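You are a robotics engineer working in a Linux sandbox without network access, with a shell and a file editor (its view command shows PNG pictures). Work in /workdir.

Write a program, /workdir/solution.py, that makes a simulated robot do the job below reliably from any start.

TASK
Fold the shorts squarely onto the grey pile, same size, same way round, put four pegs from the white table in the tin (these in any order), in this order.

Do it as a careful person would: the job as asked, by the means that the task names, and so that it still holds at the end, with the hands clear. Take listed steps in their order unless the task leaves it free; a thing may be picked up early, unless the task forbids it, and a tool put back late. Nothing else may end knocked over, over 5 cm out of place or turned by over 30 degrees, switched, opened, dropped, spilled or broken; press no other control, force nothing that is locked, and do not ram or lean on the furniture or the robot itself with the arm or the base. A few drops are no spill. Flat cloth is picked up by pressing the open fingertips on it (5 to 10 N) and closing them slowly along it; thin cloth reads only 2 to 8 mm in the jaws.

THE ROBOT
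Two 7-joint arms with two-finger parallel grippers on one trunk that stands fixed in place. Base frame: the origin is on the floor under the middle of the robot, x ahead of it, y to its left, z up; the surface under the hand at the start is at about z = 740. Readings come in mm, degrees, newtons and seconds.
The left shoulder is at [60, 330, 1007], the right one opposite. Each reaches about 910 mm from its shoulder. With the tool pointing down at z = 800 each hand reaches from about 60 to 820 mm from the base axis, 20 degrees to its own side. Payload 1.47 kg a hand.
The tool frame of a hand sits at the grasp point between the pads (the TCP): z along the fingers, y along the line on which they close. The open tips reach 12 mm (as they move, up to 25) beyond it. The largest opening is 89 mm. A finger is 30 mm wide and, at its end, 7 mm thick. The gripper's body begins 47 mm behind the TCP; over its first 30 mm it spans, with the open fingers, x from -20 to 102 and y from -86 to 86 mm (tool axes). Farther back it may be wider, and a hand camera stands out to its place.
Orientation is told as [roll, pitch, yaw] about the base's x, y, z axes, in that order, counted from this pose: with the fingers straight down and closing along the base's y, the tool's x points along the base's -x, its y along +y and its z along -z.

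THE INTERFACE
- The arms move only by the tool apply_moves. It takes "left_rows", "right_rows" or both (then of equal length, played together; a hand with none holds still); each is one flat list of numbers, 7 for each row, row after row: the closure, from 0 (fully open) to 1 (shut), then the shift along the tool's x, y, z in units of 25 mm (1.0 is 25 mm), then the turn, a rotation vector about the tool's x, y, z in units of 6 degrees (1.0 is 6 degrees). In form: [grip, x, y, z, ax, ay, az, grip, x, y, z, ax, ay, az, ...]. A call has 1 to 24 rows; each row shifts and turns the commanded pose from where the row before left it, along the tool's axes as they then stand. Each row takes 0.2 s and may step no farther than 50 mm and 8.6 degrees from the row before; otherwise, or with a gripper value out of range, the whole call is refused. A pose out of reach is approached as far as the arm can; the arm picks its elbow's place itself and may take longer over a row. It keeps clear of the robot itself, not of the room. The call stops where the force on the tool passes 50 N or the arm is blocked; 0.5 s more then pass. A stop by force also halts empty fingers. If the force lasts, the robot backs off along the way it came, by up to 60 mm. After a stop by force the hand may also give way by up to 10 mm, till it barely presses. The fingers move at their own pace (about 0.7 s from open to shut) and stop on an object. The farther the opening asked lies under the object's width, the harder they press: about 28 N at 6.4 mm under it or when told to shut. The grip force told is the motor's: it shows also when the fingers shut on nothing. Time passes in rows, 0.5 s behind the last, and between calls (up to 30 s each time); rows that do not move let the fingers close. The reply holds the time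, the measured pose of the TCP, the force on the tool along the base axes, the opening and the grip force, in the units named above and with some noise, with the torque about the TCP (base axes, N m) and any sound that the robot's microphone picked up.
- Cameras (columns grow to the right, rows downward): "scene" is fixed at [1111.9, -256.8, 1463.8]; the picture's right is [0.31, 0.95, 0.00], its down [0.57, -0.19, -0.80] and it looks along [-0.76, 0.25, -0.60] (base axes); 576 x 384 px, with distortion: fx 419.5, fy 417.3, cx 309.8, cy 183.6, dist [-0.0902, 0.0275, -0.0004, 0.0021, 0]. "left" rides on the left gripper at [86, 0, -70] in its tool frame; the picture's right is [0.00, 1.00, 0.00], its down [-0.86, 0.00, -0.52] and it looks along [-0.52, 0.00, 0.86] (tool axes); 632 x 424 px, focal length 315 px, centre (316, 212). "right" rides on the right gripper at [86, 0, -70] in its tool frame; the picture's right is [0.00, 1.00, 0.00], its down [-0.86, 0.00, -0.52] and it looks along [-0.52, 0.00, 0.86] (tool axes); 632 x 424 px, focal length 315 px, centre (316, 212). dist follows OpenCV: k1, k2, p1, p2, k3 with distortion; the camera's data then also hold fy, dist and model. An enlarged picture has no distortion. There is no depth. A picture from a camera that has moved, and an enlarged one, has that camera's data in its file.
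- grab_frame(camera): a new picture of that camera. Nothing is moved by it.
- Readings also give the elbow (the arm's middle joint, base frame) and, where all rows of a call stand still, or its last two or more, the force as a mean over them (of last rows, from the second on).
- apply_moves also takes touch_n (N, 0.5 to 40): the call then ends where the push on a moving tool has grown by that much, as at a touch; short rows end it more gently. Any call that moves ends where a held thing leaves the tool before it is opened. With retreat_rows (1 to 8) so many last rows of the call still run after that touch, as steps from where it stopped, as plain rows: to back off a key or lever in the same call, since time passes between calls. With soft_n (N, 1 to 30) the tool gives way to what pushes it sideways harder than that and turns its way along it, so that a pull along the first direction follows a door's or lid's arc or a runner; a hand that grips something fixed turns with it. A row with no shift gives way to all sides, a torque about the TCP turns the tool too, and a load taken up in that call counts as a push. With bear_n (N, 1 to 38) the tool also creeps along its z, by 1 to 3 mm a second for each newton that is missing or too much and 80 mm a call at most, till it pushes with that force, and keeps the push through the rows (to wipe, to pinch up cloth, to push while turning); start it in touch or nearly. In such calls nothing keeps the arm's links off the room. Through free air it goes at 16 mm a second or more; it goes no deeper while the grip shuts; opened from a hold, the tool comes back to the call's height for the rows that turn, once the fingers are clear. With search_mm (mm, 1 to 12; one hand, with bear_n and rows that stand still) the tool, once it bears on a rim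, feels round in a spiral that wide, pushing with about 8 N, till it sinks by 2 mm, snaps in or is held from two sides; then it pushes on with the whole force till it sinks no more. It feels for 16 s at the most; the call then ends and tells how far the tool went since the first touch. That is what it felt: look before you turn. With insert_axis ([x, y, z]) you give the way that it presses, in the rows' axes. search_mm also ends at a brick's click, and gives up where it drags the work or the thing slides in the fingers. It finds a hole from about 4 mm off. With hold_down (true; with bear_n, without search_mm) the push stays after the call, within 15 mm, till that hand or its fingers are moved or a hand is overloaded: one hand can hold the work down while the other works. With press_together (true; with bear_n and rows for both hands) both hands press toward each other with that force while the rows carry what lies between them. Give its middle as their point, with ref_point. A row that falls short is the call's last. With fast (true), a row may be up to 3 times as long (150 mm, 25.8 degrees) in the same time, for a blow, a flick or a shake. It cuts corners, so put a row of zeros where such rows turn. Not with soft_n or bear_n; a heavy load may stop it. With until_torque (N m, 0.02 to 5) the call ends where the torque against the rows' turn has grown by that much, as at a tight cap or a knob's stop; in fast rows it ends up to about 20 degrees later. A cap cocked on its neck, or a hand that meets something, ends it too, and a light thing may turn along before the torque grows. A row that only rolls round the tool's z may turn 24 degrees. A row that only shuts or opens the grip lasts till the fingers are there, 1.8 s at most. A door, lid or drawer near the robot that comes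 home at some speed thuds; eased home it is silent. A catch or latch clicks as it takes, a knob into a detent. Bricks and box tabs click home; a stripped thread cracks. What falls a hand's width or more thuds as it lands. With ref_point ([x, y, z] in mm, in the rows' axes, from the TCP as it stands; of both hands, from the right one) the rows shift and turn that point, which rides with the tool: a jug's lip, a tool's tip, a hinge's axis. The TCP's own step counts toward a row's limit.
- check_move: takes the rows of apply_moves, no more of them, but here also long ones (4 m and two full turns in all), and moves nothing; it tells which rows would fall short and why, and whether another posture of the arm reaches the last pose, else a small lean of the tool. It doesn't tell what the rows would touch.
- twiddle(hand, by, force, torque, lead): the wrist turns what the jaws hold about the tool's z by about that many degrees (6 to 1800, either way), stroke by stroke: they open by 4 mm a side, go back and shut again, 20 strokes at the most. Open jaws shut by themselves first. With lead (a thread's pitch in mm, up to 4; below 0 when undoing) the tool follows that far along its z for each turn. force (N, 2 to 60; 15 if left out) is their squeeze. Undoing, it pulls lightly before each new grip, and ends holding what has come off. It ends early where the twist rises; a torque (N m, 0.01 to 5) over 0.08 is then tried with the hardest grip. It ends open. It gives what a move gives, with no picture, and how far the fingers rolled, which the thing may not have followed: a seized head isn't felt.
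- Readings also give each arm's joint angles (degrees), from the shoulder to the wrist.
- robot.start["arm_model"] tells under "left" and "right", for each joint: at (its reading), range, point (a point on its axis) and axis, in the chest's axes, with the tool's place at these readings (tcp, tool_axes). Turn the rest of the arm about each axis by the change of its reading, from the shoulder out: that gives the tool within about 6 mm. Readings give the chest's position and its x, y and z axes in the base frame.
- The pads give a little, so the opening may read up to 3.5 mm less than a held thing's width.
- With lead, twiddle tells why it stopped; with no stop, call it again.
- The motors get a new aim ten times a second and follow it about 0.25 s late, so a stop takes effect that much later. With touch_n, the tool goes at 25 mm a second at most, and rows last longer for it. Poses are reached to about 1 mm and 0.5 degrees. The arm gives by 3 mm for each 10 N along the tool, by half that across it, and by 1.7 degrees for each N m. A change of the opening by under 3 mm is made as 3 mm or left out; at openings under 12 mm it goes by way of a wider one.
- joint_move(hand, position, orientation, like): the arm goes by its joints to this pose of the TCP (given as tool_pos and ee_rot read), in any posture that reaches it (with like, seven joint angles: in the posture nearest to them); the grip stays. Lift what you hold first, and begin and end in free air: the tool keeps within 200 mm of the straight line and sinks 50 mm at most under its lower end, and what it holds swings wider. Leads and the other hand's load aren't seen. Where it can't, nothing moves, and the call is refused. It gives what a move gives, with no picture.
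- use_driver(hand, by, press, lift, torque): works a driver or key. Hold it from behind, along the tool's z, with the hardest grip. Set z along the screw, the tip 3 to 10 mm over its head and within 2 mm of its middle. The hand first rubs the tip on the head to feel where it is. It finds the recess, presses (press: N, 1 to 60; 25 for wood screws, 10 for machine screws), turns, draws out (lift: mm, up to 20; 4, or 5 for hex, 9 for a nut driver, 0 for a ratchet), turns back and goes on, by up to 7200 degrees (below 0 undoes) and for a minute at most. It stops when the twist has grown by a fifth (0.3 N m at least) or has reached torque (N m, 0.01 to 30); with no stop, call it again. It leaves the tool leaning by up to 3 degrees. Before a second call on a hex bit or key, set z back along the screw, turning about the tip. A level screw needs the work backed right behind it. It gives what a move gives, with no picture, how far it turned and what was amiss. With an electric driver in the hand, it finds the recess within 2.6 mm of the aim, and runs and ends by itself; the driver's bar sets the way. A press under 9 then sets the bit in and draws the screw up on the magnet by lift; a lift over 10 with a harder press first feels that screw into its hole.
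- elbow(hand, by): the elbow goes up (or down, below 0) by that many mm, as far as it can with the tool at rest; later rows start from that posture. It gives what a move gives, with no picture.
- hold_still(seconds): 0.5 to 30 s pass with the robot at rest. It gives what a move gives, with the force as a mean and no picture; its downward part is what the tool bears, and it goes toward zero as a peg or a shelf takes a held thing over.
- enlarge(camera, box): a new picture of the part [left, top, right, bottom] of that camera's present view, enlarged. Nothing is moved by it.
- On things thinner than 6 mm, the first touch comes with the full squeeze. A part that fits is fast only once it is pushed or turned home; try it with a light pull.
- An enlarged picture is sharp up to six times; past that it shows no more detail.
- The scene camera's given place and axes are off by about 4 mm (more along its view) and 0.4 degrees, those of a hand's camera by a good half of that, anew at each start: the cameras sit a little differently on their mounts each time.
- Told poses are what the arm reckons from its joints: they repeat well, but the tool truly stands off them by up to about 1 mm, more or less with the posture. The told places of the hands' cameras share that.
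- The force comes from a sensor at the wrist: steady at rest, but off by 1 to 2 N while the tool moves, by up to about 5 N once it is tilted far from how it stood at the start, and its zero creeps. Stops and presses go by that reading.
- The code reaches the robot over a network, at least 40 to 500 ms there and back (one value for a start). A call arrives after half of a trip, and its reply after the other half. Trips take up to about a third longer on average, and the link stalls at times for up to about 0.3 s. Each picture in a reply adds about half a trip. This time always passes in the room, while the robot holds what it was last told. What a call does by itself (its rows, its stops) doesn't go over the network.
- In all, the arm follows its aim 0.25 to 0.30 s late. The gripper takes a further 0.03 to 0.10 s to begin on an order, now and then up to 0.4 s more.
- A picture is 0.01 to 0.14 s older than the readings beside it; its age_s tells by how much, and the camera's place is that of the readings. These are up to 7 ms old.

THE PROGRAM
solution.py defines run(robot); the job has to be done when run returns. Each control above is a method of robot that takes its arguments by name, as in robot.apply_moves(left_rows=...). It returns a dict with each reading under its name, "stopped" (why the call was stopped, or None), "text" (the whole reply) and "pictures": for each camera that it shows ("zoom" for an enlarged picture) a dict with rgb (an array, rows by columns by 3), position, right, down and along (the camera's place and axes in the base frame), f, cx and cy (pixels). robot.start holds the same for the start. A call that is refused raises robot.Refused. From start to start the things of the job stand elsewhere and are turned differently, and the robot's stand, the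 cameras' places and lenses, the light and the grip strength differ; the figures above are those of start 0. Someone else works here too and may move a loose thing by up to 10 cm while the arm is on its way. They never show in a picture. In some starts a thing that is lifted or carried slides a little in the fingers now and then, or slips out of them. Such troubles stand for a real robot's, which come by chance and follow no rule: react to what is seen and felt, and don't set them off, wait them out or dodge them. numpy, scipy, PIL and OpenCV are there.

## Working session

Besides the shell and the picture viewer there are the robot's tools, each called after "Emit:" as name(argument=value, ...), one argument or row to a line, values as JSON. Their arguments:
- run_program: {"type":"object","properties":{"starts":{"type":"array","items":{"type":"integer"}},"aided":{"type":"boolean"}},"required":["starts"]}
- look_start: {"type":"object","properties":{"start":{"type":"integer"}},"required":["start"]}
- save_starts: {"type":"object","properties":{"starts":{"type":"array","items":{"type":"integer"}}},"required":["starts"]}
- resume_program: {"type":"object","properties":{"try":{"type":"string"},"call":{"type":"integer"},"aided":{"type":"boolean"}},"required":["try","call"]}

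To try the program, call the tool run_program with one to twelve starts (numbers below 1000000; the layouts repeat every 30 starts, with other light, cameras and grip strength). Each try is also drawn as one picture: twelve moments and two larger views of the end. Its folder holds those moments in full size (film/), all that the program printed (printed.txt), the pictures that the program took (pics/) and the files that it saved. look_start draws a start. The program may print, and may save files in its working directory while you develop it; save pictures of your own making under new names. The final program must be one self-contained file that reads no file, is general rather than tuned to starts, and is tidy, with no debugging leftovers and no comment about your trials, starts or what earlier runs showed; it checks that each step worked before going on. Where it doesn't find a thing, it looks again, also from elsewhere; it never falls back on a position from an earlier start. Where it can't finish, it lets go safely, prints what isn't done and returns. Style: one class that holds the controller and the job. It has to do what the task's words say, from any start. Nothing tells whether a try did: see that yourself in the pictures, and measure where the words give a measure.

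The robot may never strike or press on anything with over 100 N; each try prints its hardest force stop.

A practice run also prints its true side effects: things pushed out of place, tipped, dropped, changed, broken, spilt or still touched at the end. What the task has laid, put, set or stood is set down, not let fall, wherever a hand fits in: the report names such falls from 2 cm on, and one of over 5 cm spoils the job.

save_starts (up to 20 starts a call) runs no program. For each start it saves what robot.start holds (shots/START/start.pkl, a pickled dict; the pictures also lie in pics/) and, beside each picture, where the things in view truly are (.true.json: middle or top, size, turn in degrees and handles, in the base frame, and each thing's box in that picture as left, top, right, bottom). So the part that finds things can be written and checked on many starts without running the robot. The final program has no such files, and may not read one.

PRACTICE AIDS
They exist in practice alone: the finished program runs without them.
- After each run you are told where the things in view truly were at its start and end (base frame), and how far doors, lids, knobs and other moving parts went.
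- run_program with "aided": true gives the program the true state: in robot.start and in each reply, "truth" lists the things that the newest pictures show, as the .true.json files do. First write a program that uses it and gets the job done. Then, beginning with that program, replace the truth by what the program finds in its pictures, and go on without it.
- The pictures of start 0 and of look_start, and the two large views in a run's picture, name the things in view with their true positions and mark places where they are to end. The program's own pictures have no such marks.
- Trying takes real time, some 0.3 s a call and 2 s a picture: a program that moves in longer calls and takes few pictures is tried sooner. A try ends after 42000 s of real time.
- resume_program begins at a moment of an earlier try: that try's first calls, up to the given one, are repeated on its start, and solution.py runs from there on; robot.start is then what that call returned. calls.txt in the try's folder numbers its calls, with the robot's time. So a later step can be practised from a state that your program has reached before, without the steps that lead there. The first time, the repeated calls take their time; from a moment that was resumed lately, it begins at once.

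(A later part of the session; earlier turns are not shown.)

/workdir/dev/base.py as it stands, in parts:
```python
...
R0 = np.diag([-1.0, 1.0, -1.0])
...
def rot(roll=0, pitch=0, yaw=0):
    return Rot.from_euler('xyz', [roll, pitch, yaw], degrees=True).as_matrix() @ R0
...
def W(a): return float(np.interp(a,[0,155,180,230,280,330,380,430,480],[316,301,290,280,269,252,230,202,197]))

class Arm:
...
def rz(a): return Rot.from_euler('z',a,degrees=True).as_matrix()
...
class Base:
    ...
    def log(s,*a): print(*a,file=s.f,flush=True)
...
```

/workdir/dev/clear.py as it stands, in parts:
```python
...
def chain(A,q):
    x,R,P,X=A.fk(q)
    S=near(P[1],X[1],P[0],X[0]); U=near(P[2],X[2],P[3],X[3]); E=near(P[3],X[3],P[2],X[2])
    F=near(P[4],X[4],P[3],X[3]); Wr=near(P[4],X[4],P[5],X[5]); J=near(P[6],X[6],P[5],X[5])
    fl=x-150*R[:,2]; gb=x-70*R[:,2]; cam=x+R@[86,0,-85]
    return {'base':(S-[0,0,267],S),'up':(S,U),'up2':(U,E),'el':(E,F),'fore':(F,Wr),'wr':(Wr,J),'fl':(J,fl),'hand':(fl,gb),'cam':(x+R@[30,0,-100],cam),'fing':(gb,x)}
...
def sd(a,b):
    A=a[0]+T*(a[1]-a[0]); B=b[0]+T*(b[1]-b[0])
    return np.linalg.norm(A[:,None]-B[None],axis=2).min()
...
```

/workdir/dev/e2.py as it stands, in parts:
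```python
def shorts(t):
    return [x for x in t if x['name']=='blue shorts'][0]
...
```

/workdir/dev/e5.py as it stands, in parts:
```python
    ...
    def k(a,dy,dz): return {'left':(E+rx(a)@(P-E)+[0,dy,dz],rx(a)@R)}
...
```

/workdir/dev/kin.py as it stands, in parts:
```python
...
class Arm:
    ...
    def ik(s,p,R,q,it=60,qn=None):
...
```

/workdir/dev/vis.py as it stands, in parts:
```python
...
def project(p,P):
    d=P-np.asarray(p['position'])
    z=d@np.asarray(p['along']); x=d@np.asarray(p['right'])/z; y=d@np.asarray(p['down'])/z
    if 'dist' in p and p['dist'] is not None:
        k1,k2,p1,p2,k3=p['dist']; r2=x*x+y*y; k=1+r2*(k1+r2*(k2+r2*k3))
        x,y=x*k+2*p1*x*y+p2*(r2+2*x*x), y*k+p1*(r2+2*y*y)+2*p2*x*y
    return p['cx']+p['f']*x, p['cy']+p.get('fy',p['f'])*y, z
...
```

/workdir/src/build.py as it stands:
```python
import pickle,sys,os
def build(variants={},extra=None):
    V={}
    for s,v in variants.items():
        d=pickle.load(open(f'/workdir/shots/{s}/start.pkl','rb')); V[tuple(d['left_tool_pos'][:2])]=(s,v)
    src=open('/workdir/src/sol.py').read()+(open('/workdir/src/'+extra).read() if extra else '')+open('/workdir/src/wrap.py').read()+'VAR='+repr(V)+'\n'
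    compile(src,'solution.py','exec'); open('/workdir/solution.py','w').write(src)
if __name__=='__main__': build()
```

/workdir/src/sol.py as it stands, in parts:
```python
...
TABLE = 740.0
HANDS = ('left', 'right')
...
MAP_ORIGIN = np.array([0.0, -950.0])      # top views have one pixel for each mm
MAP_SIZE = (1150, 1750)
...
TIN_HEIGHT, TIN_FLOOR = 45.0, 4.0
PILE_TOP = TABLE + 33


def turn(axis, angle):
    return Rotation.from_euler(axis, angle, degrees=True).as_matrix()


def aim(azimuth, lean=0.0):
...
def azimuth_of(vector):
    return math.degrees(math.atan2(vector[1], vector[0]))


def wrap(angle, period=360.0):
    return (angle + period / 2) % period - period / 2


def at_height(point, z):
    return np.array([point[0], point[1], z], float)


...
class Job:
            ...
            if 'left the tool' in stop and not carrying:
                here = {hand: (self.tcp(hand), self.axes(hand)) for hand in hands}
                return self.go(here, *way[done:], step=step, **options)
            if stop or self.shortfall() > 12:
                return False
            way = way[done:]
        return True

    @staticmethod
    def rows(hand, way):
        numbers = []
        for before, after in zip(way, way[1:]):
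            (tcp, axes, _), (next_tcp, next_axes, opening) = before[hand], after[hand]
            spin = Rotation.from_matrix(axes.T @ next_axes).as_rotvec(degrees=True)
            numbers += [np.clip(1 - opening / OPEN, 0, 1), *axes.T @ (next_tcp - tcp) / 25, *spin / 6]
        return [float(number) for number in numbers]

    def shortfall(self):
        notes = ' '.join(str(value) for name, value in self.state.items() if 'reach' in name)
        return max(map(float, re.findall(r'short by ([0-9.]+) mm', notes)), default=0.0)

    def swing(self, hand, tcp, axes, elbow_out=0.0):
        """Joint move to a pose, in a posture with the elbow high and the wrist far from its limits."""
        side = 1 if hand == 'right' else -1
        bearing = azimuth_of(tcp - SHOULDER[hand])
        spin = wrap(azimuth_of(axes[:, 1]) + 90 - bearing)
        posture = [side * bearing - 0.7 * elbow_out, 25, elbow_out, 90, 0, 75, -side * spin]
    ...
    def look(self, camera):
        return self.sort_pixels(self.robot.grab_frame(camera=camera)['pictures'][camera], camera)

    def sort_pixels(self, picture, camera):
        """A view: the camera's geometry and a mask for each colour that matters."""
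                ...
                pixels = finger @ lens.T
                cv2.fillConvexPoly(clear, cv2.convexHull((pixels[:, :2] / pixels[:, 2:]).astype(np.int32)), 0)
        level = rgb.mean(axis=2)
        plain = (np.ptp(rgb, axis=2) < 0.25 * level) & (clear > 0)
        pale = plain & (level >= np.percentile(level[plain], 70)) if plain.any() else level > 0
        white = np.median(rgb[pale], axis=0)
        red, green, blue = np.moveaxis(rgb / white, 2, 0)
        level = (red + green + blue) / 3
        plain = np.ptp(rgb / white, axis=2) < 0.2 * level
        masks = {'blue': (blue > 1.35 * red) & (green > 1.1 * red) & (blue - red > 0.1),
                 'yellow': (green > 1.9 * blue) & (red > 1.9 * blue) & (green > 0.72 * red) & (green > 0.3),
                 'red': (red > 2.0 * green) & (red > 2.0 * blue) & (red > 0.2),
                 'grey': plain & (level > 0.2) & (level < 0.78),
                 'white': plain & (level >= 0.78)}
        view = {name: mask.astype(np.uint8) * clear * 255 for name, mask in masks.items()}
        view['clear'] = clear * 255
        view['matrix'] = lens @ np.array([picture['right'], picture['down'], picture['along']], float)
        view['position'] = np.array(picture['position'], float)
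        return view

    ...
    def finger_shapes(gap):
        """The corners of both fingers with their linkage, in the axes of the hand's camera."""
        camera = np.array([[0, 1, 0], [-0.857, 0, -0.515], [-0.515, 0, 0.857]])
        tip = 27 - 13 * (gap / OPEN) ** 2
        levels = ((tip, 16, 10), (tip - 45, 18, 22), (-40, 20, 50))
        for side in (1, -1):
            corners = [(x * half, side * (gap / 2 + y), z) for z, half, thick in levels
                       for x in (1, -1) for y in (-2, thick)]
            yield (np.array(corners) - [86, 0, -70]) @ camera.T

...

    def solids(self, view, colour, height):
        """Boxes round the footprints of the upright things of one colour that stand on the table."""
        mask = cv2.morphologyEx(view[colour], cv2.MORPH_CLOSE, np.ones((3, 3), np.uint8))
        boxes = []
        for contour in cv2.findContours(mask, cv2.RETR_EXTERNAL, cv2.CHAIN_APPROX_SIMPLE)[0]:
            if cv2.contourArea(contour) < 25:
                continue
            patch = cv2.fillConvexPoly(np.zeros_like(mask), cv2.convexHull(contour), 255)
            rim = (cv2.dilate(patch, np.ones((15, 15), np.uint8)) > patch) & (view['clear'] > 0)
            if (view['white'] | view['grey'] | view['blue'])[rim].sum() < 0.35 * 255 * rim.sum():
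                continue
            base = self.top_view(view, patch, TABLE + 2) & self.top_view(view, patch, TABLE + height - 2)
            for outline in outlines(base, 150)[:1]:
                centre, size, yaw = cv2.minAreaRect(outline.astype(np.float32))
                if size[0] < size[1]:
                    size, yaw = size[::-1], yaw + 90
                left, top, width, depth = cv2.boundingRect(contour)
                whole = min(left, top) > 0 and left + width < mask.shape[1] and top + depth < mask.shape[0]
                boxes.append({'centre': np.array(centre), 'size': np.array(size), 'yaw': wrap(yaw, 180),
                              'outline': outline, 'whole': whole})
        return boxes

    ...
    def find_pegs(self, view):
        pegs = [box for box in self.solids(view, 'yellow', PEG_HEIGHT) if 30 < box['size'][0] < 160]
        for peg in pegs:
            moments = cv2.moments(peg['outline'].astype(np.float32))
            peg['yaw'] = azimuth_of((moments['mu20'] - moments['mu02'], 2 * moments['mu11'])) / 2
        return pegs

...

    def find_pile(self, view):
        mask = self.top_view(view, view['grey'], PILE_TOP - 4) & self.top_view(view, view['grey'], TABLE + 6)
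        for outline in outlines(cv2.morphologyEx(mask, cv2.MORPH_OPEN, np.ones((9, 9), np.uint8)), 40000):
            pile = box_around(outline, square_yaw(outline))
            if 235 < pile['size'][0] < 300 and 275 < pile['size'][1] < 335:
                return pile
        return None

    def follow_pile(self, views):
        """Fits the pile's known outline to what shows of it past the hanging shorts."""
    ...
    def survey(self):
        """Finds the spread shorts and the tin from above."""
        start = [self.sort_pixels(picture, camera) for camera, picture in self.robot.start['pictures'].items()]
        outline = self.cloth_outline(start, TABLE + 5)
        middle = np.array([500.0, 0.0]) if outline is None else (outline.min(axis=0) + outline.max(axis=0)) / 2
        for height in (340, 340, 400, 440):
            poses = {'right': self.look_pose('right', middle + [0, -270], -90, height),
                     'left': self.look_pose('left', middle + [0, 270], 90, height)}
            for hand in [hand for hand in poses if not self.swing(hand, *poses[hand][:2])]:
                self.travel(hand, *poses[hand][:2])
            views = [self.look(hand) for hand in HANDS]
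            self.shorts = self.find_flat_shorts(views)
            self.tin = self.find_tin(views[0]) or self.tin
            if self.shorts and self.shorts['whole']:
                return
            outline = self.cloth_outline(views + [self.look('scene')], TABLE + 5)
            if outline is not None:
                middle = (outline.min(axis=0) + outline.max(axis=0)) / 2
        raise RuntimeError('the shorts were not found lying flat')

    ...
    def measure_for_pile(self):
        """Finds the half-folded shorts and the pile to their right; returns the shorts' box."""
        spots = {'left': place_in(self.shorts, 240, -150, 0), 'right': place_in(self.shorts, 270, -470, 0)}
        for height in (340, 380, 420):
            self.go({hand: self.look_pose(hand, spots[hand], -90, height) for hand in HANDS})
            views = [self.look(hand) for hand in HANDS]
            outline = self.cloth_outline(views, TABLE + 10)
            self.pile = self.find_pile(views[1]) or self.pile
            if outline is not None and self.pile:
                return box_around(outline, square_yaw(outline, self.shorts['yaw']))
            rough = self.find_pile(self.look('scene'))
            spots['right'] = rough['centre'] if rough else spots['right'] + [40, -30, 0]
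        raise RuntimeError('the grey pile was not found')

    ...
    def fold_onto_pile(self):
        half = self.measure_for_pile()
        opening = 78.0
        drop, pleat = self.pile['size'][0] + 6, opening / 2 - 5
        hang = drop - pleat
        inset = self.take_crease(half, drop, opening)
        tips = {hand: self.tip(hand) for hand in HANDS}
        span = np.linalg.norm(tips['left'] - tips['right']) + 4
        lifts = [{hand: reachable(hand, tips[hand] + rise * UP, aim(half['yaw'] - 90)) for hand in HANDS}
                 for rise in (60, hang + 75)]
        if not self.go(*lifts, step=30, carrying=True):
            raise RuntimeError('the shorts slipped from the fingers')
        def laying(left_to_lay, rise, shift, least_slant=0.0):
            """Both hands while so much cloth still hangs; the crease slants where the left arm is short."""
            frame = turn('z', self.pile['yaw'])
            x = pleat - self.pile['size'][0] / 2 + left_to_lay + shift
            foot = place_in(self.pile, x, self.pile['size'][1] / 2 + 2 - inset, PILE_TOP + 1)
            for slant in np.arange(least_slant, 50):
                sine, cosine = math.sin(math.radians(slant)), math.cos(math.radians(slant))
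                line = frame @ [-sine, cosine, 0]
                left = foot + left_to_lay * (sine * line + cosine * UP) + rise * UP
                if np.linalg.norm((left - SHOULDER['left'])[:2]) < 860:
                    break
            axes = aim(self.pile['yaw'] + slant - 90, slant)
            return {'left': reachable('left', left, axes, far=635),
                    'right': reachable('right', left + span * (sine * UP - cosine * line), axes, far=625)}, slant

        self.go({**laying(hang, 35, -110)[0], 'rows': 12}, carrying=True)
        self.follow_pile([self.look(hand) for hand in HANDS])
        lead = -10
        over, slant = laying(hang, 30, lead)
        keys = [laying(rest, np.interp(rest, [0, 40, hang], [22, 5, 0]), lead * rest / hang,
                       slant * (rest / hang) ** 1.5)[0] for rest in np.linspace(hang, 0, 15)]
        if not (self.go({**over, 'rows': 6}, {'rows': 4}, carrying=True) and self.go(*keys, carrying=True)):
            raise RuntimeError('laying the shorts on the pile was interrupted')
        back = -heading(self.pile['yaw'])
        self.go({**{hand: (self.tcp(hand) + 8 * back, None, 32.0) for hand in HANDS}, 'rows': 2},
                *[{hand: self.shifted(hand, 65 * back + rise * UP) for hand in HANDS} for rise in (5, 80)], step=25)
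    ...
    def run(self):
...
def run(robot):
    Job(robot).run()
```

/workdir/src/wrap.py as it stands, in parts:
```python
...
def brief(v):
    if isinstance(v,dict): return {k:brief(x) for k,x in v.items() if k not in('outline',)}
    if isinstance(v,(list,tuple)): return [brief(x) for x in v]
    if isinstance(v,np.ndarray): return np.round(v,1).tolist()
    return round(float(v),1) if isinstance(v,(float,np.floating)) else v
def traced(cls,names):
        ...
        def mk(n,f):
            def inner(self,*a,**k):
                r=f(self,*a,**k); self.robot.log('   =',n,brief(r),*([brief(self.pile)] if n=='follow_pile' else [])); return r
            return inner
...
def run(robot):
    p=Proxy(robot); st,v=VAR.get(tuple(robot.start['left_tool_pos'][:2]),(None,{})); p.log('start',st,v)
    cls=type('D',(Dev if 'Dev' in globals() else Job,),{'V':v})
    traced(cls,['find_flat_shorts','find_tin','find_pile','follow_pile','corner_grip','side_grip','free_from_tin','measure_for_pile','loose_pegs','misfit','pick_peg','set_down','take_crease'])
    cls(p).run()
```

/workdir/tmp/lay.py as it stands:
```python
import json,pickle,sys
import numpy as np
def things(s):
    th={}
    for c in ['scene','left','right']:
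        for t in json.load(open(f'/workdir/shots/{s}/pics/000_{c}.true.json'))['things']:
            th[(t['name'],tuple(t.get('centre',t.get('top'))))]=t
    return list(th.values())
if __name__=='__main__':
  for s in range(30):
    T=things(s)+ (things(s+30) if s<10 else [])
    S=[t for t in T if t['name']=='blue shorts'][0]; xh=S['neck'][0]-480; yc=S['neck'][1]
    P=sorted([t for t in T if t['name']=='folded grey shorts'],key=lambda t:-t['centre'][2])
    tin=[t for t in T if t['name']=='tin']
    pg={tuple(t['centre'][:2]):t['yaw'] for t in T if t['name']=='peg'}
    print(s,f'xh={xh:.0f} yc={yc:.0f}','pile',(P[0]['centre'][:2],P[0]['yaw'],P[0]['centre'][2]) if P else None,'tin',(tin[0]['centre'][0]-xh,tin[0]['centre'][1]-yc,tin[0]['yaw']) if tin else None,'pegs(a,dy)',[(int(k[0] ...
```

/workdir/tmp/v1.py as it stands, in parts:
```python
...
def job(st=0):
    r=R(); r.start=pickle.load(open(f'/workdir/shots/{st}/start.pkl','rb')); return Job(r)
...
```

View /workdir/tmp/a.png

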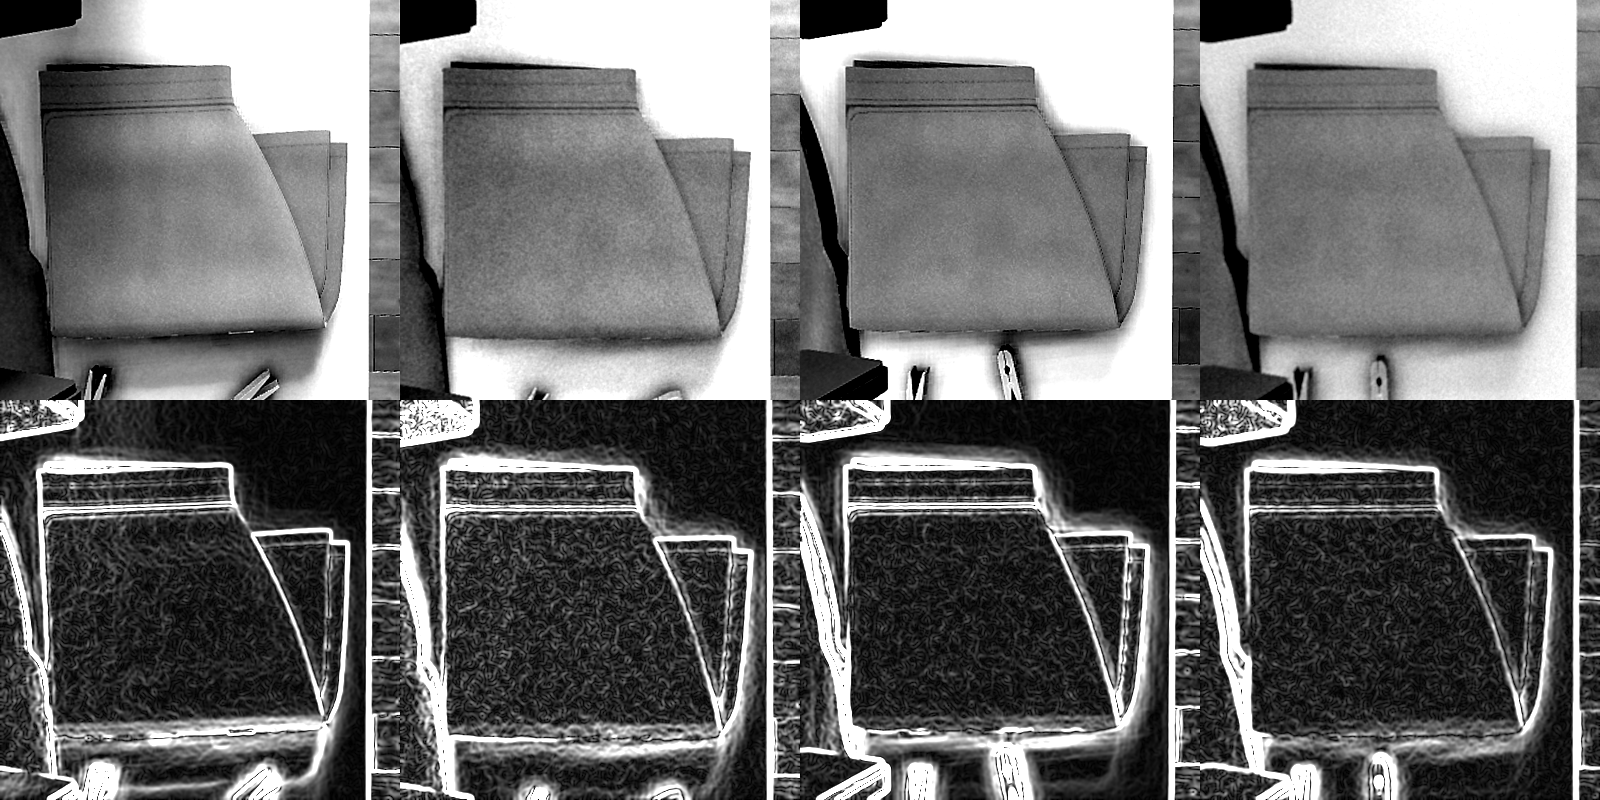

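```bash
cd /workdir; python - <<'E'
import re
s=open('src/sol.py').read()
s=s.replace("""PILE_TOP = TABLE + 33
""","""PILE_TOP = TABLE + 33
PILE_SIZE = np.array([272.0, 310.0])      # crease to waistband, and across
PILE_SHAPE = np.array([(-135, 155), (134, 154), (129, -38), (95, -39), (61, -56), (61, -134), (48, -135),
                       (46, -150), (-30, -148), (-100, -141), (-135, -124)], float)
""")
a=s.index("    def find_pile(self, view):"); b=s.index("    @staticmethod\n    def look_pose")
s=s[:a]+'''    def find_pile(self, views, centre, yaw, reach):
        """Fits the outline of folded shorts to the steps from grey to white, within reach of a guess."""
        points, normals = [], []
        for begin, end in zip(PILE_SHAPE, np.roll(PILE_SHAPE, -1, axis=0)):
            length = np.linalg.norm(end - begin)
            points += list(np.linspace(begin, end, int(length / 9) + 3)[1:-1])
            normals += [(end - begin)[::-1] * [-1, 1] / length] * (len(points) - len(normals))
        points, normals = np.array(points), np.array(normals)
        maps = []
        for view in views:
            level = cv2.blur(self.warp(view, view['level'], PILE_TOP - 4), (3, 3))
            plain = self.top_view(view, view['plain'], PILE_TOP - 4)
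            maps.append(np.where(cv2.erode(plain, np.ones((3, 3), np.uint8)), level, np.nan))

        def fit(centres, angle, band):
            back = turn('z', -angle)[:2, :2]
            cells = [np.clip(np.rint((points + side * band * normals) @ back + centres[:, None] - MAP_ORIGIN).astype(int),
                             0, np.array(MAP_SIZE) - 1).T for side in (1, -1)]
            steps = [level[cells[0][1], cells[0][0]] - level[cells[1][1], cells[1][0]] for level in maps]
            scores = np.nan_to_num(np.clip(np.fmax.reduce(steps), -0.1, 0.3)).mean(axis=0) / 0.3
            return scores.max(), angle, centres[scores.argmax()]

        for span, pitch, swivel, band in ((reach, 10, 4, 9), (12, 3, 1, 5), (3, 1, 0.3, 3)):
            steps = np.arange(-span, span + 1, pitch)
            centres = np.asarray(centre[:2]) + np.array(list(itertools.product(steps, steps)))
            score, yaw, centre = max((fit(centres, yaw + k * swivel, band) for k in range(-4, 5)), key=lambda f: f[0])
        return {'centre': centre, 'yaw': yaw, 'size': PILE_SIZE, 'score': score} if score > 0.2 else None

'''+s[b:]
a=s.index("        masks = {'blue'"); b=s.index("        view['matrix']")
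s=s[:a]+'''        masks = {'blue': (blue > 1.35 * red) & (green > 1.1 * red) & (blue - red > 0.1),
                 'yellow': (green > 1.9 * blue) & (red > 1.9 * blue) & (green > 0.72 * red) & (green > 0.3),
                 'red': (red > 2.0 * green) & (red > 2.0 * blue) & (red > 0.2),
                 'plain': (np.ptp(rgb / white, axis=2) < 0.25 * level) & (level > 0.12) & (clear > 0)}
        view = {name: mask.astype(np.uint8) * 255 for name, mask in masks.items()}
        view['clear'], view['level'] = clear * 255, np.log(level)
'''+s[b:]
s=s.replace("        plain = np.ptp(rgb / white, axis=2) < 0.2 * level\n","")
s=s.replace("(view['white'] | view['grey'] | view['blue'])","(view['plain'] | view['blue'])")
s=s.replace("levels = ((tip, 16, 10), (tip - 45, 18, 22), (-40, 20, 50))","levels = ((tip, 16, 9), (tip - 45, 17, 16), (-40, 20, 30))").replace("tip = 27 - 13 *","tip = 26 - 14 *")
a=s.index("    @staticmethod\n    def top_view"); b=s.index("    def solids")
s=s[:a]+'''    @staticmethod
    def warp(view, image, z):
        """An image of a view as it would look from straight above if all of it lay at height z."""
        plane = np.column_stack([(1, 0, 0), (0, 1, 0), at_height(MAP_ORIGIN, z) - view['position']])
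        return cv2.warpPerspective(image, view['matrix'] @ plane, MAP_SIZE,
                                   flags=cv2.INTER_LINEAR | cv2.WARP_INVERSE_MAP)

    def top_view(self, view, mask, z):
        return (self.warp(view, mask, z) > 127).astype(np.uint8)

'''+s[b:]
s=s.replace("self.pile = self.find_pile(views[1]) or self.pile","self.pile = self.find_pile(views[1:], spots['right'], self.shorts['yaw'], 130) or self.pile")
s=s.replace("rough = self.find_pile(self.look('scene'))","rough = self.find_pile([self.look('scene')], spots['right'], self.shorts['yaw'], 300)")
s=s.replace("""        self.follow_pile([self.look(hand) for hand in HANDS])
""","""        views = [self.look(hand) for hand in HANDS]
        self.pile = self.find_pile(views, self.pile['centre'], self.pile['yaw'], 110) or self.pile
""")
s=s.replace("drop, pleat = self.pile['size'][0] + 6, opening / 2 - 5","drop, pleat = self.pile['size'][0] - 2, opening / 2 - 5")
s=s.replace("self.pile['size'][1] / 2 + 2 - inset","self.pile['size'][1] / 2 - 2 - inset")
s=s.replace("""            peg['yaw'] = azimuth_of(""","""            peg['whole'] &= bool(58 < peg['size'][0] < 90 and peg['size'][1] > 13)
            peg['yaw'] = azimuth_of(""")
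open('src/sol.py','w').write(s)
E
cat > tmp/v3.py <<'E'
from v1 import *
J=job(); acc=[]
for f in sorted(glob.glob('/workdir/runs/009_start*/f4.pkl')):
    p,T=pickle.load(open(f,'rb')); v=J.sort_pixels(p,'right')
    tp=max([x for x in T if x['name']=='folded grey shorts'],key=lambda x:x['centre'][2]); c=np.array(tp['centre'][:2])
    t=time.time(); P=J.find_pile([v],c+[47,-33],0,130); t=time.time()-t
    print(f[14:-7],f'{t:.2f}',P and ((P['centre']-c).round(1),round(P['yaw']-tp['yaw']-90,1),round(P['score'],2)), J.find_pile([v],c+[250,100],0,100) )
    L=J.warp(v,v['level'],769); M=cv2.getRotationMatrix2D(tuple(P['centre']-MAP_ORIGIN),P['yaw'],2); M[:,2]+=380-(P['centre']-MAP_ORIGIN)
    acc.append(cv2.warpAffine(L,M,(760,760)))
A=np.mean(acc,0); im=cv2.cvtColor(np.clip((A+1.1)*230,0,255).astype(np.uint8),cv2.COLOR_GRAY2BGR); im2=im.copy()
cv2.polylines(im2,[(PILE_SHAPE*2+380).astype(np.int32)],True,(0,0,255),1); cv2.imwrite('/workdir/tmp/a.png',np.hstack([im,im2]))
for s in range(0,30,2):
    J=job(s); T=things(s); S=[t for t in T if t['name']=='blue shorts'][0]; g=np.array([S['neck'][0]-210,S['neck'][1]-470]); tp=[x for x in T if x['name']=='folded grey shorts']
    P=J.find_pile([J.sort_pixels(J.robot.start['pictures']['scene'],'scene')],g,0,200)
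    print(s,P and ((P['centre']-(max(tp,key=lambda x:x['centre'][2])['centre'][:2] if tp else g)).round(),round(P['yaw'],1),round(P['score'],2)),bool(tp),end='; ')
E
cd tmp; python v3.py
```

```text
009_start12 0.11 (array([-6.,  3.]), -1.2, np.float32(0.5)) None
009_start16 0.11 (array([-1.,  1.]), -2.7, np.float32(0.55)) None
009_start17 0.10 (array([2., 2.]), -1.1, np.float32(0.56)) None
009_start2 0.12 (array([3., 0.]), -0.9, np.float32(0.48)) None
009_start26 0.09 (array([5., 2.]), -1.0, np.float32(0.55)) None
009_start27 0.11 (array([3., 3.]), -0.7, np.float32(0.61)) None
009_start28 0.14 (array([0., 1.]), -0.7, np.float32(0.62)) None
009_start3 0.10 (array([5., 0.]), -0.6, np.float32(0.49)) None
009_start32 0.10 (array([ 2., -1.]), -0.7, np.float32(0.58)) None
009_start33 0.11 (array([2., 1.]), -1.0, np.float32(0.56)) None
0 (array([-18.,   4.]), 0.8, np.float32(0.52)) True; 2 (array([9., 7.]), 0.1, np.float32(0.47)) True; 4 (array([5., 6.]), 0.7, np.float32(0.42)) True; 6 (array([37., 10.]), 0.6, np.float32(0.43)) True; 8 (array([ 3., 33.]), 0.2, np.float32(0.32)) True; 10 (array([10.,  9.]), 0.4, np.float32(0.34)) True; 12 (array([19.,  2.]), -0.9, np.float32(0.34)) True; 14 (array([ 4., 18.]), 1.1, np.float32(0.52)) False; 16 (array([-1.,  5.]), -1.1, np.float32(0.31)) True; 18 (array([18.,  8.]), 1.2, np.float32(0.41)) True; 20 (array([9., 4.]), 3.9, np.float32(0.26)) True; 22 (array([40., 16.]), 1.8, np.float32(0.46)) False; 24 (array([-26.,   9.]), -0.6, np.float32(0.25)) False; 26 (array([ 5., 10.]), 0.3, np.float32(0.35)) True; 28 (array([26., 28.]), 0.0, np.float32(0.55)) True; 
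```

View /workdir/tmp/a.png

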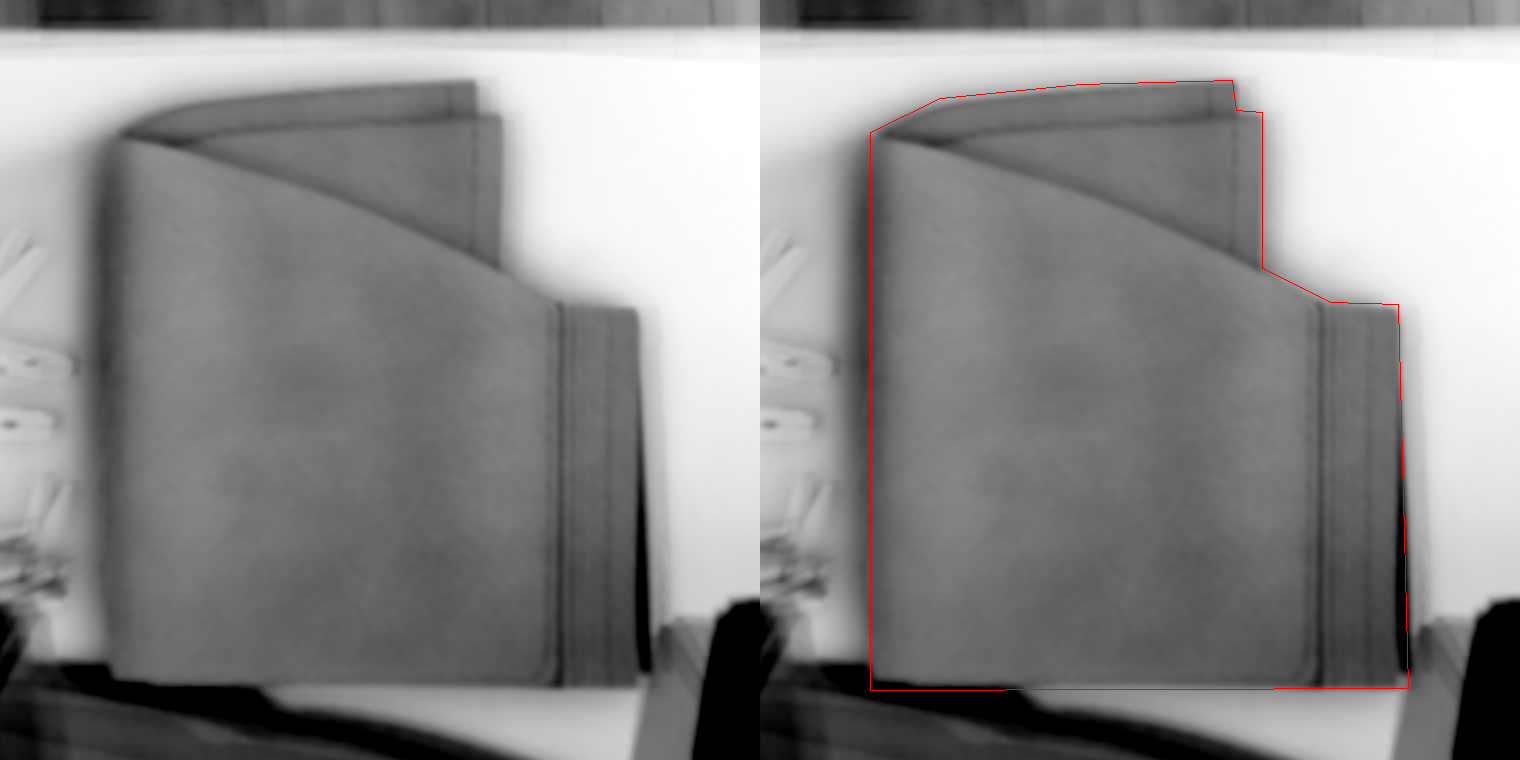

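```bash
cd /workdir; python - <<'E'
s=open('src/sol.py').read()
a=s.index("PILE_SHAPE ="); b=s.index("\n\n\ndef turn")
s=s[:a]+"""PILE_SHAPE = np.array([(-130, 156), (139, 152), (130, -38), (96, -39), (62, -55), (61, -133), (48, -134),
                       (46, -150), (-31, -144), (-100, -135), (-135, -119)], float)"""+s[b:]
open('src/sol.py','w').write(s)
s=open('src/wrap.py').read()
s=s.replace(",*([brief(self.pile)] if n=='follow_pile' else [])","").replace("'follow_pile',","")
open('src/wrap.py','w').write(s)
E
cat > src/fake.py <<'E'
"""kinematic stand-in with drawn pictures: checks flow, rows, reach and clearance"""
import sys,pickle,os,importlib.util,traceback,numpy as np,cv2
sys.path.insert(0,'/workdir/dev'); sys.path.insert(0,'/workdir/tmp')
from scipy.spatial.transform import Rotation as Rot
from kin import rot,R0,Arm
from clear import chain,sd
from lay import things
from vis import project
import base as B
def rect(c,yaw,l,w):
    return np.array([[1,1],[1,-1],[-1,-1],[-1,1]])*[l/2,w/2]@B.rz(yaw)[:2,:2].T+c[:2]
class Fake:
    class Refused(Exception): pass
    def __init__(s,st,m):
        s.m=m; s.start=pickle.load(open(f'/workdir/shots/{st}/start.pkl','rb')); T=things(st)
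        S=[t for t in T if t['name']=='blue shorts'][0]; s.o=np.array([S['neck'][0]-480,S['neck'][1]])
        P=sorted([t for t in T if t['name']=='folded grey shorts'],key=lambda t:-t['centre'][2]); s.pile=np.array(P[0]['centre'][:2]) if P else s.o+[250,-470]
        t=[t for t in T if t['name']=='tin']; s.tin=(np.array(t[0]['centre'][:2]),t[0]['yaw']) if t else (s.o+[235,357],-90)
        s.pegs=[]
        for t in T:
            if t['name']=='peg' and all(np.linalg.norm(p[0][:2]-t['centre'][:2])>5 for p in s.pegs): s.pegs.append([np.array(t['centre'],float),t['yaw'],None])
        s.l={k:v for k,v in s.start.items() if k not in('pictures','truth','arm_model')}
        s.P={h:(np.array(s.l[h+'_tool_pos']),rot(*s.l[h+'_ee_rot'])) for h in('left','right')}
        s.A={h:Arm(s.start,h) for h in s.P}; s.q={h:np.array(s.l[h+'_joint angles']) for h in s.P}; s.stage=0
    def out(s,dt,**k):
        s.l=dict(s.l); s.l['time']+=dt; s.l['stopped']=None; s.l['text']=''; C={}
        for h,(p,R) in s.P.items():
            s.l[h+'_tool_pos']=p.tolist(); s.l[h+'_ee_rot']=Rot.from_matrix(R@R0).as_euler('xyz',degrees=True).tolist(); s.l[h+'_joint angles']=s.q[h].tolist()
            C[h]=chain(s.A[h],s.q[h]); s.l[h+'_elbow']=C[h]['up2'][1].tolist()
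        r={**s.l,**k}
        d=min((sd(C['left'][a],C['right'][b])-(55 if a in('cam','hand','fing') and b in('cam','hand','fing') else 90 if 'cam' in(a,b) else 125),a,b) for a in C['left'] for b in C['right'])
        if d[0]<0: r['reach clear']=f'{d[0]:.0f} {d[1]} {d[2]}'
        return r
    def joint_move(s,hand,position,orientation,like=None):
        s.P[hand]=(np.array(position),rot(*orientation)); s.q[hand],e,a=s.A[hand].ik(*s.P[hand],like,200)
        return s.out(3.5,**({'reach':f'jm {e:.0f} {a:.0f}'} if e>2 else {}))
    def apply_moves(s,left_rows=None,right_rows=None,**k):
        x={}; st=[f.name for f in traceback.extract_stack()]; slow=0
        for h,rows in(('left',left_rows),('right',right_rows)):
            if not rows: continue
            rows=np.array(rows).reshape(-1,7); n=len(rows); assert n<=24
            for i,r in enumerate(rows):
                assert np.linalg.norm(r[1:4])<=2 and np.linalg.norm(r[4:])*6<=8.6 and 0<=r[0]<=1,(h,r)
                if 'touch_n' in k: slow+=max(np.linalg.norm(r[1:4])-0.2,0)
                p,R=s.P[h]; s.P[h]=(p+R@r[1:4]*25,R@Rot.from_rotvec(r[4:]*6,degrees=True).as_matrix())
                s.q[h],e,a=s.A[h].ik(*s.P[h],s.q[h],25)
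                if e>3: x[h+' reach']=f'row {i} off {e:.0f} q={s.q[h].round()}'
                g=89*(1-r[0]); tip=s.P[h][0]+22*s.P[h][1][:,2]; az=np.degrees(np.arctan2(*s.P[h][1][1::-1,1]))+90
                for pg in s.pegs:
                    if pg[2] is None and g<18<s.l[h+'_finger_gap'] and np.linalg.norm(pg[0]-tip)<14: pg[2]=(h,pg[1]-az,pg[0]-tip)
                    if pg[2] and pg[2][0]==h:
                        pg[0]=tip+pg[2][2]; pg[1]=az+pg[2][1]
                        if g>19: pg[2]=None
                        else: g=18
                s.l[h+'_finger_gap']=max(g,3.5 if 'fold_lengthwise' in st else 9 if 'fold_onto_pile' in st else 0)
        if 'fold_onto_pile' in st: s.stage=max(s.stage,2 if s.l['left_finger_gap']<12 else 3 if s.stage==2 else 1)
        return s.out(0.2*n+0.7+slow,**x)
    def check_move(s,**k): return {'text':''}
    def grab_frame(s,camera):
        p=dict(s.start['pictures'][camera])
        if camera!='scene':
            x,R=s.P[camera]; p.update(position=x+R@[86,0,-70],right=R[:,1],down=R@[-0.857,0,-0.515],along=R@[-0.515,0,0.857])
        im=np.full_like(p['rgb'],(140,90,60))
        def poly(P,z,c,hull=False):
            P=np.vstack([np.linspace(a,b,12) for a,b in zip(P,np.roll(P,-1,0))]); zs=np.atleast_1d(z)
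            u,v,w=project(p,np.vstack([np.c_[P,np.full(len(P),zz)] for zz in zs])); k=w>25
            if k.sum()<3: return
            U=np.clip(np.c_[u-.5,v-.5][k]*8,-9e4,9e4).astype(np.int32); cv2.fillPoly(im,[cv2.convexHull(U) if hull else U],c,shift=3)
        poly(np.array([[-45,470],[660,470],[660,-650],[-45,-650]])+s.o,740,(190,190,190),True)
        half=np.array([(0,-25)]+[(a,-B.W(a)) for a in(0,155,180,280,330,380,430,480)]+[(480,0),(187,0)])
        if s.stage<2: poly(half+s.o,745,(50,110,160))
        if s.stage<1: poly(half*[1,-1]+s.o,745,(50,110,160))
        poly(s.m.PILE_SHAPE+s.pile,769,(115,115,118))
        if s.stage>2: poly(s.m.PILE_SHAPE+s.pile,783,(50,110,160))
        poly(rect(*s.tin,120,120),[740,785],(180,50,35),True)
        for c,y,_ in s.pegs: poly(rect(c,y,70,19),[c[2]-8,c[2]+8],(200,175,30),True)
        p['rgb']=im
        return {'pictures':{camera:p}}
if __name__=='__main__':
    d=f'/workdir/tmp/fk{os.getpid()}'; os.makedirs(d); os.chdir(d)
    sp=importlib.util.spec_from_file_location('solution','/workdir/solution.py'); m=importlib.util.module_from_spec(sp); sp.loader.exec_module(m)
    for st in sys.argv[1:]:
        F=Fake(int(st),m); m.run(F)
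        print('==',st,F.o,'t=%.0f'%F.l['time'],'in tin',sum(np.abs(p[0][:2]-F.tin[0]).max()<40 for p in F.pegs),flush=True)
        os.system(f"grep -E '!!' log.txt | sed 's/|.*!! /!!/' | cut -c1-150 | head -6; cp log.txt /workdir/tmp/fake{st}.txt")
    os.system(f'rm -r {d}')
E
python src/build.py; time python src/fake.py 0 2; cut -c1-210 tmp/fake0.txt | head -90
```

```text
misfit [-1. -7.  1.  2.]
== 0 [325.  20.] t=209 in tin 4
[24] fold_lengthwise t=48.2  !!right reach: row 10 off 9 q=[  76.   -5.  -20.  117.  173.  -25. -170.]
[27] fold_onto_pile>measure_for_pile t=57.9  !!right reach: row 9 off 46 q=[ 149.  -47. -110.   66.  103.  -93.  -68.]
[30] fold_onto_pile>take_crease t=60.2  !!right reach: row 2 off 3 q=[ 167.  -49. -134.   53.  134.  -93.  -69.]
[34] fold_onto_pile t=68.6  !!right reach: row 10 off 75 q=[ 173.  -48. -133.   33.  145.  -93.  -66.]
[35] fold_onto_pile t=71.7  !!right reach: row 11 off 123 q=[ 156.  -66. -109.   34.   91.  -93. -128.]
[38] fold_onto_pile t=74.4  !!right reach: row 9 off 190 q=[ 155.  -54. -116.   54.   90.  -89. -108.]
misfit [-1. -6.  1.  1.]
== 2 [275.  70.] t=196 in tin 4
start None {}
[1] survey JM t=3.5  | r [563,-216,1073] f=[0,0,0] gap=88.8 q=[23,14,-1,79,-20,96,112]
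[2] survey JM t=7.0  | l [563,254,1073] f=[0,0,0] gap=88.8 q=[19,11,-1,83,-21,93,109]
[3] survey pic left
[4] survey pic right
   = find_flat_shorts {'centre': [325.0, 20.5], 'yaw': 0.1, 'hem': [[325.0, 337.0], [325.0, -296.0]], 'length': 480.5, 'width': 633.0, 'whole': np.True_}
   = find_tin {'centre': [560.0, 377.5], 'size': [124.0, 121.0], 'yaw': 0.0, 'whole': True}
   = side_grip [-20, 0, [716.0, 234.3, 743.0]]
[5] fold_lengthwise JM t=10.5  | r [435,-179,940] f=[0,0,0] gap=88.8 q=[20,-24,-2,146,12,40,-35]
[6] fold_lengthwise JM t=14.0  | l [716,234,828] f=[0,0,0] gap=88.8 q=[-10,49,29,70,-23,67,0]
   = corner_grip [55, 40, [339.3, 318.5, 743.0]]
[7] fold_lengthwise t=17.3  | r [339,319,768] f=[0,0,0] gap=45.0 q=[74,54,0,68,146,-23,-133]
[8] fold_lengthwise>take_edge t=18.2  | r [339,319,768] f=[0,0,0] gap=45.0 q=[74,54,0,68,146,-23,-133]
[9] fold_lengthwise>take_edge>pinch t=19.1  | r [339,319,747] f=[0,0,0] gap=45.0 q=[75,56,-1,68,146,-21,-132]
[10] fold_lengthwise>take_edge>pinch t=20.6  | r [339,319,747] f=[0,0,0] gap=45.0 q=[75,56,-1,68,146,-21,-132]
[11] fold_lengthwise>take_edge>pinch t=23.1  | r [355,307,747] f=[0,0,0] gap=3.5 q=[73,55,-1,71,146,-19,-133]
[12] fold_lengthwise>free_from_tin t=25.8  | l [548,365,749] f=[0,0,0] gap=20.0 q=[-30,24,26,124,-18,36,9]
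[13] fold_lengthwise>free_from_tin t=27.5  | l [548,365,749] f=[0,0,0] gap=20.0 q=[-30,24,26,124,-18,36,9]
[14] fold_lengthwise>free_from_tin t=29.0  | r [398,266,831] f=[0,0,0] gap=3.5 q=[59,43,11,76,146,-24,-144]
[15] fold_lengthwise>free_from_tin t=29.9  | r [413,256,838] f=[0,0,0] gap=3.5 q=[55,42,13,77,147,-25,-147]
[16] fold_lengthwise>free_from_tin t=34.0  | r [364,225,901] f=[0,0,0] gap=3.5 q=[58,28,12,89,149,-27,-145]
[17] fold_lengthwise>free_from_tin t=35.9  | r [352,301,745] f=[0,0,0] gap=3.5 q=[75,53,-3,74,145,-17,-131]
[18] fold_lengthwise>free_from_tin t=37.0  | l [548,365,825] f=[0,0,0] gap=20.0 q=[-34,14,31,122,-10,46,3]
   = free_from_tin True
[19] fold_lengthwise t=38.7  | l [716,234,828] f=[0,0,0] gap=20.0 q=[-11,49,30,70,-24,68,0]
[20] fold_lengthwise>take_edge t=39.8  | l [716,234,768] f=[0,0,0] gap=45.0 q=[-10,53,29,72,-26,61,1]
[21] fold_lengthwise>take_edge>pinch t=40.7  | l [716,234,747] f=[0,0,0] gap=45.0 q=[-10,55,28,72,-27,59,2]
[22] fold_lengthwise>take_edge>pinch t=42.2  | l [716,234,747] f=[0,0,0] gap=45.0 q=[-10,55,28,72,-27,59,2]
[23] fold_lengthwise>take_edge>pinch t=44.7  | l [709,216,747] f=[0,0,0] gap=3.5 q=[-9,54,28,74,-27,58,4]
[24] fold_lengthwise t=48.2  | l [701,24,933] f=[0,0,0] gap=3.5 q=[12,53,31,46,-25,78,16] | r [345,18,1013] f=[0,0,0] gap=3.5 q=[79,-14,-26,120,173,-32,-159] !! right reach: row 10 off 9 q=[  76.   -5.  -20.  1
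[25] fold_lengthwise t=53.3  | l [700,-155,753] f=[0,0,0] gap=3.5 q=[26,72,25,46,-32,42,39] | r [353,-244,757] f=[0,0,0] gap=3.5 q=[159,-27,-132,128,151,-42,-78]
[26] fold_lengthwise t=55.2  | l [700,-191,822] f=[0,0,0] gap=29.999999999999993 q=[28,68,26,44,-32,43,41] | r [324,-264,827] f=[0,0,0] gap=29.999999999999993 q=[141,-11,-120,132,167,-48,-96]
[27] fold_onto_pile>measure_for_pile t=57.9  | l [565,-94,1073] f=[0,0,0] gap=89.0 q=[0,41,62,61,-22,78,-40] | r [595,-414,1073] f=[0,0,0] gap=89.0 q=[149,-47,-110,66,103,-93,-68] !! right reach: row 9 off 46 q
[28] fold_onto_pile>measure_for_pile pic left
[29] fold_onto_pile>measure_for_pile pic right
   = find_pile {'centre': [630.5, -443.2], 'yaw': 0.5, 'size': [272.0, 310.0], 'score': 1.0}
   = measure_for_pile {'centre': [565.2, -138.6], 'yaw': 0.3, 'size': [478.0, 315.7]}
[30] fold_onto_pile>take_crease t=60.2  | l [533,-6,791] f=[0,0,0] gap=78.0 q=[-4,43,49,98,-38,57,-31] | r [535,-235,791] f=[0,0,0] gap=78.0 q=[164,-50,-133,85,141,-62,-50] !! right reach: row 2 off 3 q=[ 167. 
[31] fold_onto_pile>take_crease>pinch t=61.3  | l [533,-6,750] f=[0,0,0] gap=78.0 q=[-3,47,46,99,-41,53,-29] | r [535,-235,750] f=[0,0,0] gap=78.0 q=[165,-53,-135,87,138,-58,-49]
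[32] fold_onto_pile>take_crease>pinch t=62.8  | l [533,-6,750] f=[0,0,0] gap=78.0 q=[-3,47,46,99,-41,53,-29] | r [535,-235,750] f=[0,0,0] gap=78.0 q=[165,-53,-135,87,138,-58,-49]
[33] fold_onto_pile>take_crease>pinch t=65.7  | l [533,-6,750] f=[0,0,0] gap=9 q=[-3,47,46,99,-41,53,-29] | r [535,-235,750] f=[0,0,0] gap=9 q=[165,-53,-135,87,138,-58,-49]
   = take_crease 25.0
[34] fold_onto_pile t=68.6  | l [533,-6,1058] f=[0,0,0] gap=9 q=[-1,32,57,67,-27,94,-40] | r [535,-235,1058] f=[0,0,0] gap=9 q=[173,-48,-133,33,145,-93,-66] !! right reach: row 10 off 75 q=[ 173.  -48. -133.   
[35] fold_onto_pile t=71.7  | l [652,-283,1034] f=[0,0,0] gap=9 q=[27,58,46,45,-46,42,-21] | r [676,-511,1064] f=[0,0,0] gap=9 q=[156,-66,-109,34,91,-93,-128] !! right reach: row 11 off 123 q=[ 156.  -66. -109.
[36] fold_onto_pile pic left
[37] fold_onto_pile pic right
   = find_pile {'centre': [631.5, -444.2], 'yaw': -0.5, 'size': [272.0, 310.0], 'score': 0.9}
[38] fold_onto_pile t=74.4  | l [714,-220,1007] f=[0,0,0] gap=9 q=[20,61,48,45,-40,40,-13] | r [800,-411,1107] f=[0,0,0] gap=9 q=[155,-54,-116,54,90,-89,-108] !! right reach: row 9 off 190 q=[ 155.  -54. -116. 
[39] fold_onto_pile t=78.1  | l [532,-305,790] f=[0,0,0] gap=9 q=[37,71,41,47,-46,52,-21] | r [529,-548,793] f=[0,0,0] gap=9 q=[121,-74,-100,76,108,-84,-74] !! right reach: row 11 off 4 q=[ 144.  -77. -101.   3
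[40] fold_onto_pile t=80.4  | l [467,-304,870] f=[0,0,0] gap=32.0 q=[34,55,44,64,-46,54,-12] | r [464,-547,873] f=[0,0,0] gap=32.0 q=[107,-65,-92,93,115,-87,-70]
[41] misfit t=83.1  | l [475,121,957] f=[0,0,0] gap=89.0 q=[-31,-3,57,116,2,65,-20] | r [631,-409,1083] f=[0,0,0] gap=89.0 q=[159,-55,-112,49,108,-93,-73] !! right reach: row 9 off 84 q=[ 159.  -55. -112.   49.
[42] misfit pic right
   = misfit [-1.1, -6.6, 1.1, 1.8]
[43] gather_pegs>park t=85.4  | l [419,400,994] f=[0,0,0] gap=89.0 q=[-43,-36,25,141,23,60,-30]
[44] gather_pegs JM t=88.9  | r [410,-399,1063] f=[0,0,0] gap=89.0 q=[-12,-41,-1,139,5,61,-15]
[45] gather_pegs pic right
   = find_tin None
   = loose_pegs [{'centre': [298.6, -218.8], 'size': [74.0, 24.7], 'yaw': 85.5, 'whole': True}, {'centre': [356.4, -441.2], 'size': [74.5, 22.8], 'yaw': 32.1, 'whole': True}]
[46] gather_pegs>pick_peg t=91.8  | r [298,-227,846] f=[0,0,0] gap=60.0 q=[23,-36,-4,165,6,50,-70]
[47] gather_pegs>pick_peg pic right
   = find_tin None
   = loose_pegs [{'centre': [356.5, -441.5], 'size': [74.6, 28.7], 'yaw': 29.3, 'whole': False}, {'centre': [298.2, -219.5], 'size': [72.6, 20.4], 'yaw': 85.5, 'whole': True}]
[48] gather_pegs>pick_peg t=93.3  | r [298,-216,765] f=[0,0,0] gap=37.99999999999999 q=[18,-16,12,166,-8,35,-50]
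[49] gather_pegs>pick_peg t=94.9  | r [298,-220,743] f=[0,0,0] gap=37.99999999999999 q=[16,-11,12,167,-11,29,-48]
[50] gather_pegs>pick_peg t=95.8  | r [298,-220,743] f=[0,0,0] gap=18 q=[16,-11,12,167,-11,29,-48]
[51] gather_pegs>pick_peg t=97.3  | r [299,-212,852] f=[0,0,0] gap=18 q=[21,-32,10,160,-3,56,-55]
   = pick_peg True
[52] gather_pegs>set_down t=100.4  | r [455,21,757] f=[0,0,0] gap=18 q=[24,30,17,108,-4,49,43]
[53] gather_pegs>set_down t=101.3  | r [455,21,751] f=[0,0,0] gap=18 q=[24,31,17,108,-4,49,43]
[54] gather_pegs>set_down t=103.6  | r [455,21,735] f=[0,0,0] gap=18 q=[25,33,17,109,-5,47,43]
[55] gather_pegs>set_down t=104.5  | r [455,21,735] f=[0,0,0] gap=29.999999999999993 q=[25,33,17,109,-5,47,43]
[56] gather_pegs>set_down t=105.8  | r [455,21,807] f=[0,0,0] gap=29.999999999999993 q=[23,25,19,107,-2,56,42]
   = set_down True
[57] gather_pegs>pick_peg t=108.7  | r [349,-446,846] f=[0,0,0] gap=60.0 q=[-7,-27,-18,160,-2,41,-54]
[58] gather_pegs>pick_peg pic right
   = find_tin None
   = loose_pegs [{'centre': [356.7, -441.3], 'size': [72.8, 20.7], 'yaw': 31.8, 'whole': True}]
[59] gather_pegs>pick_peg t=110.0  | r [357,-441,765] f=[0,0,0] gap=37.99999999999999 q=[-7,-8,-15,160,-4,28,-49]
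[60] gather_pegs>pick_peg t=111.6  | r [357,-441,743] f=[0,0,0] gap=37.99999999999999 q=[-6,-3,-15,160,-2,22,-51]
[61] gather_pegs>pick_peg t=112.5  | r [357,-441,743] f=[0,0,0] gap=18 q=[-6,-3,-15,160,-2,22,-51]
[62] gather_pegs>pick_peg t=114.0  | r [357,-441,853] f=[0,0,0] gap=18 q=[-8,-23,-13,155,-7,48,-47]
   = pick_peg True
[63] gather_pegs>set_down t=117.1  | r [565,21,757] f=[0,0,0] gap=18 q=[25,41,12,91,-10,49,41]
[64] gather_pegs>set_down t=118.0  | r [565,21,751] f=[0,0,0] gap=18 q=[25,42,12,91,-11,49,41]
[65] gather_pegs>set_down t=120.3  | r [565,21,735] f=[0,0,0] gap=18 q=[25,43,12,91,-11,47,41]
[66] gather_pegs>set_down t=121.2  | r [565,21,735] f=[0,0,0] gap=29.999999999999993 q=[25,43,12,91,-11,47,41]
[67] gather_pegs>set_down t=122.5  | r [565,21,807] f=[0,0,0] gap=29.999999999999993 q=[25,37,13,89,-9,55,40]
   = set_down True
[68] gather_pegs>park t=125.6  | r [419,-400,994] f=[0,0,0] gap=29.999999999999993 q=[-1,-33,-10,142,-4,56,-8]
[69] gather_pegs JM t=129.1  | l [527,290,1063] f=[0,0,0] gap=89.0 q=[13,-8,1,109,-22,74,80]
real	0m9.144s
user	0m8.430s
sys	0m0.498s
```

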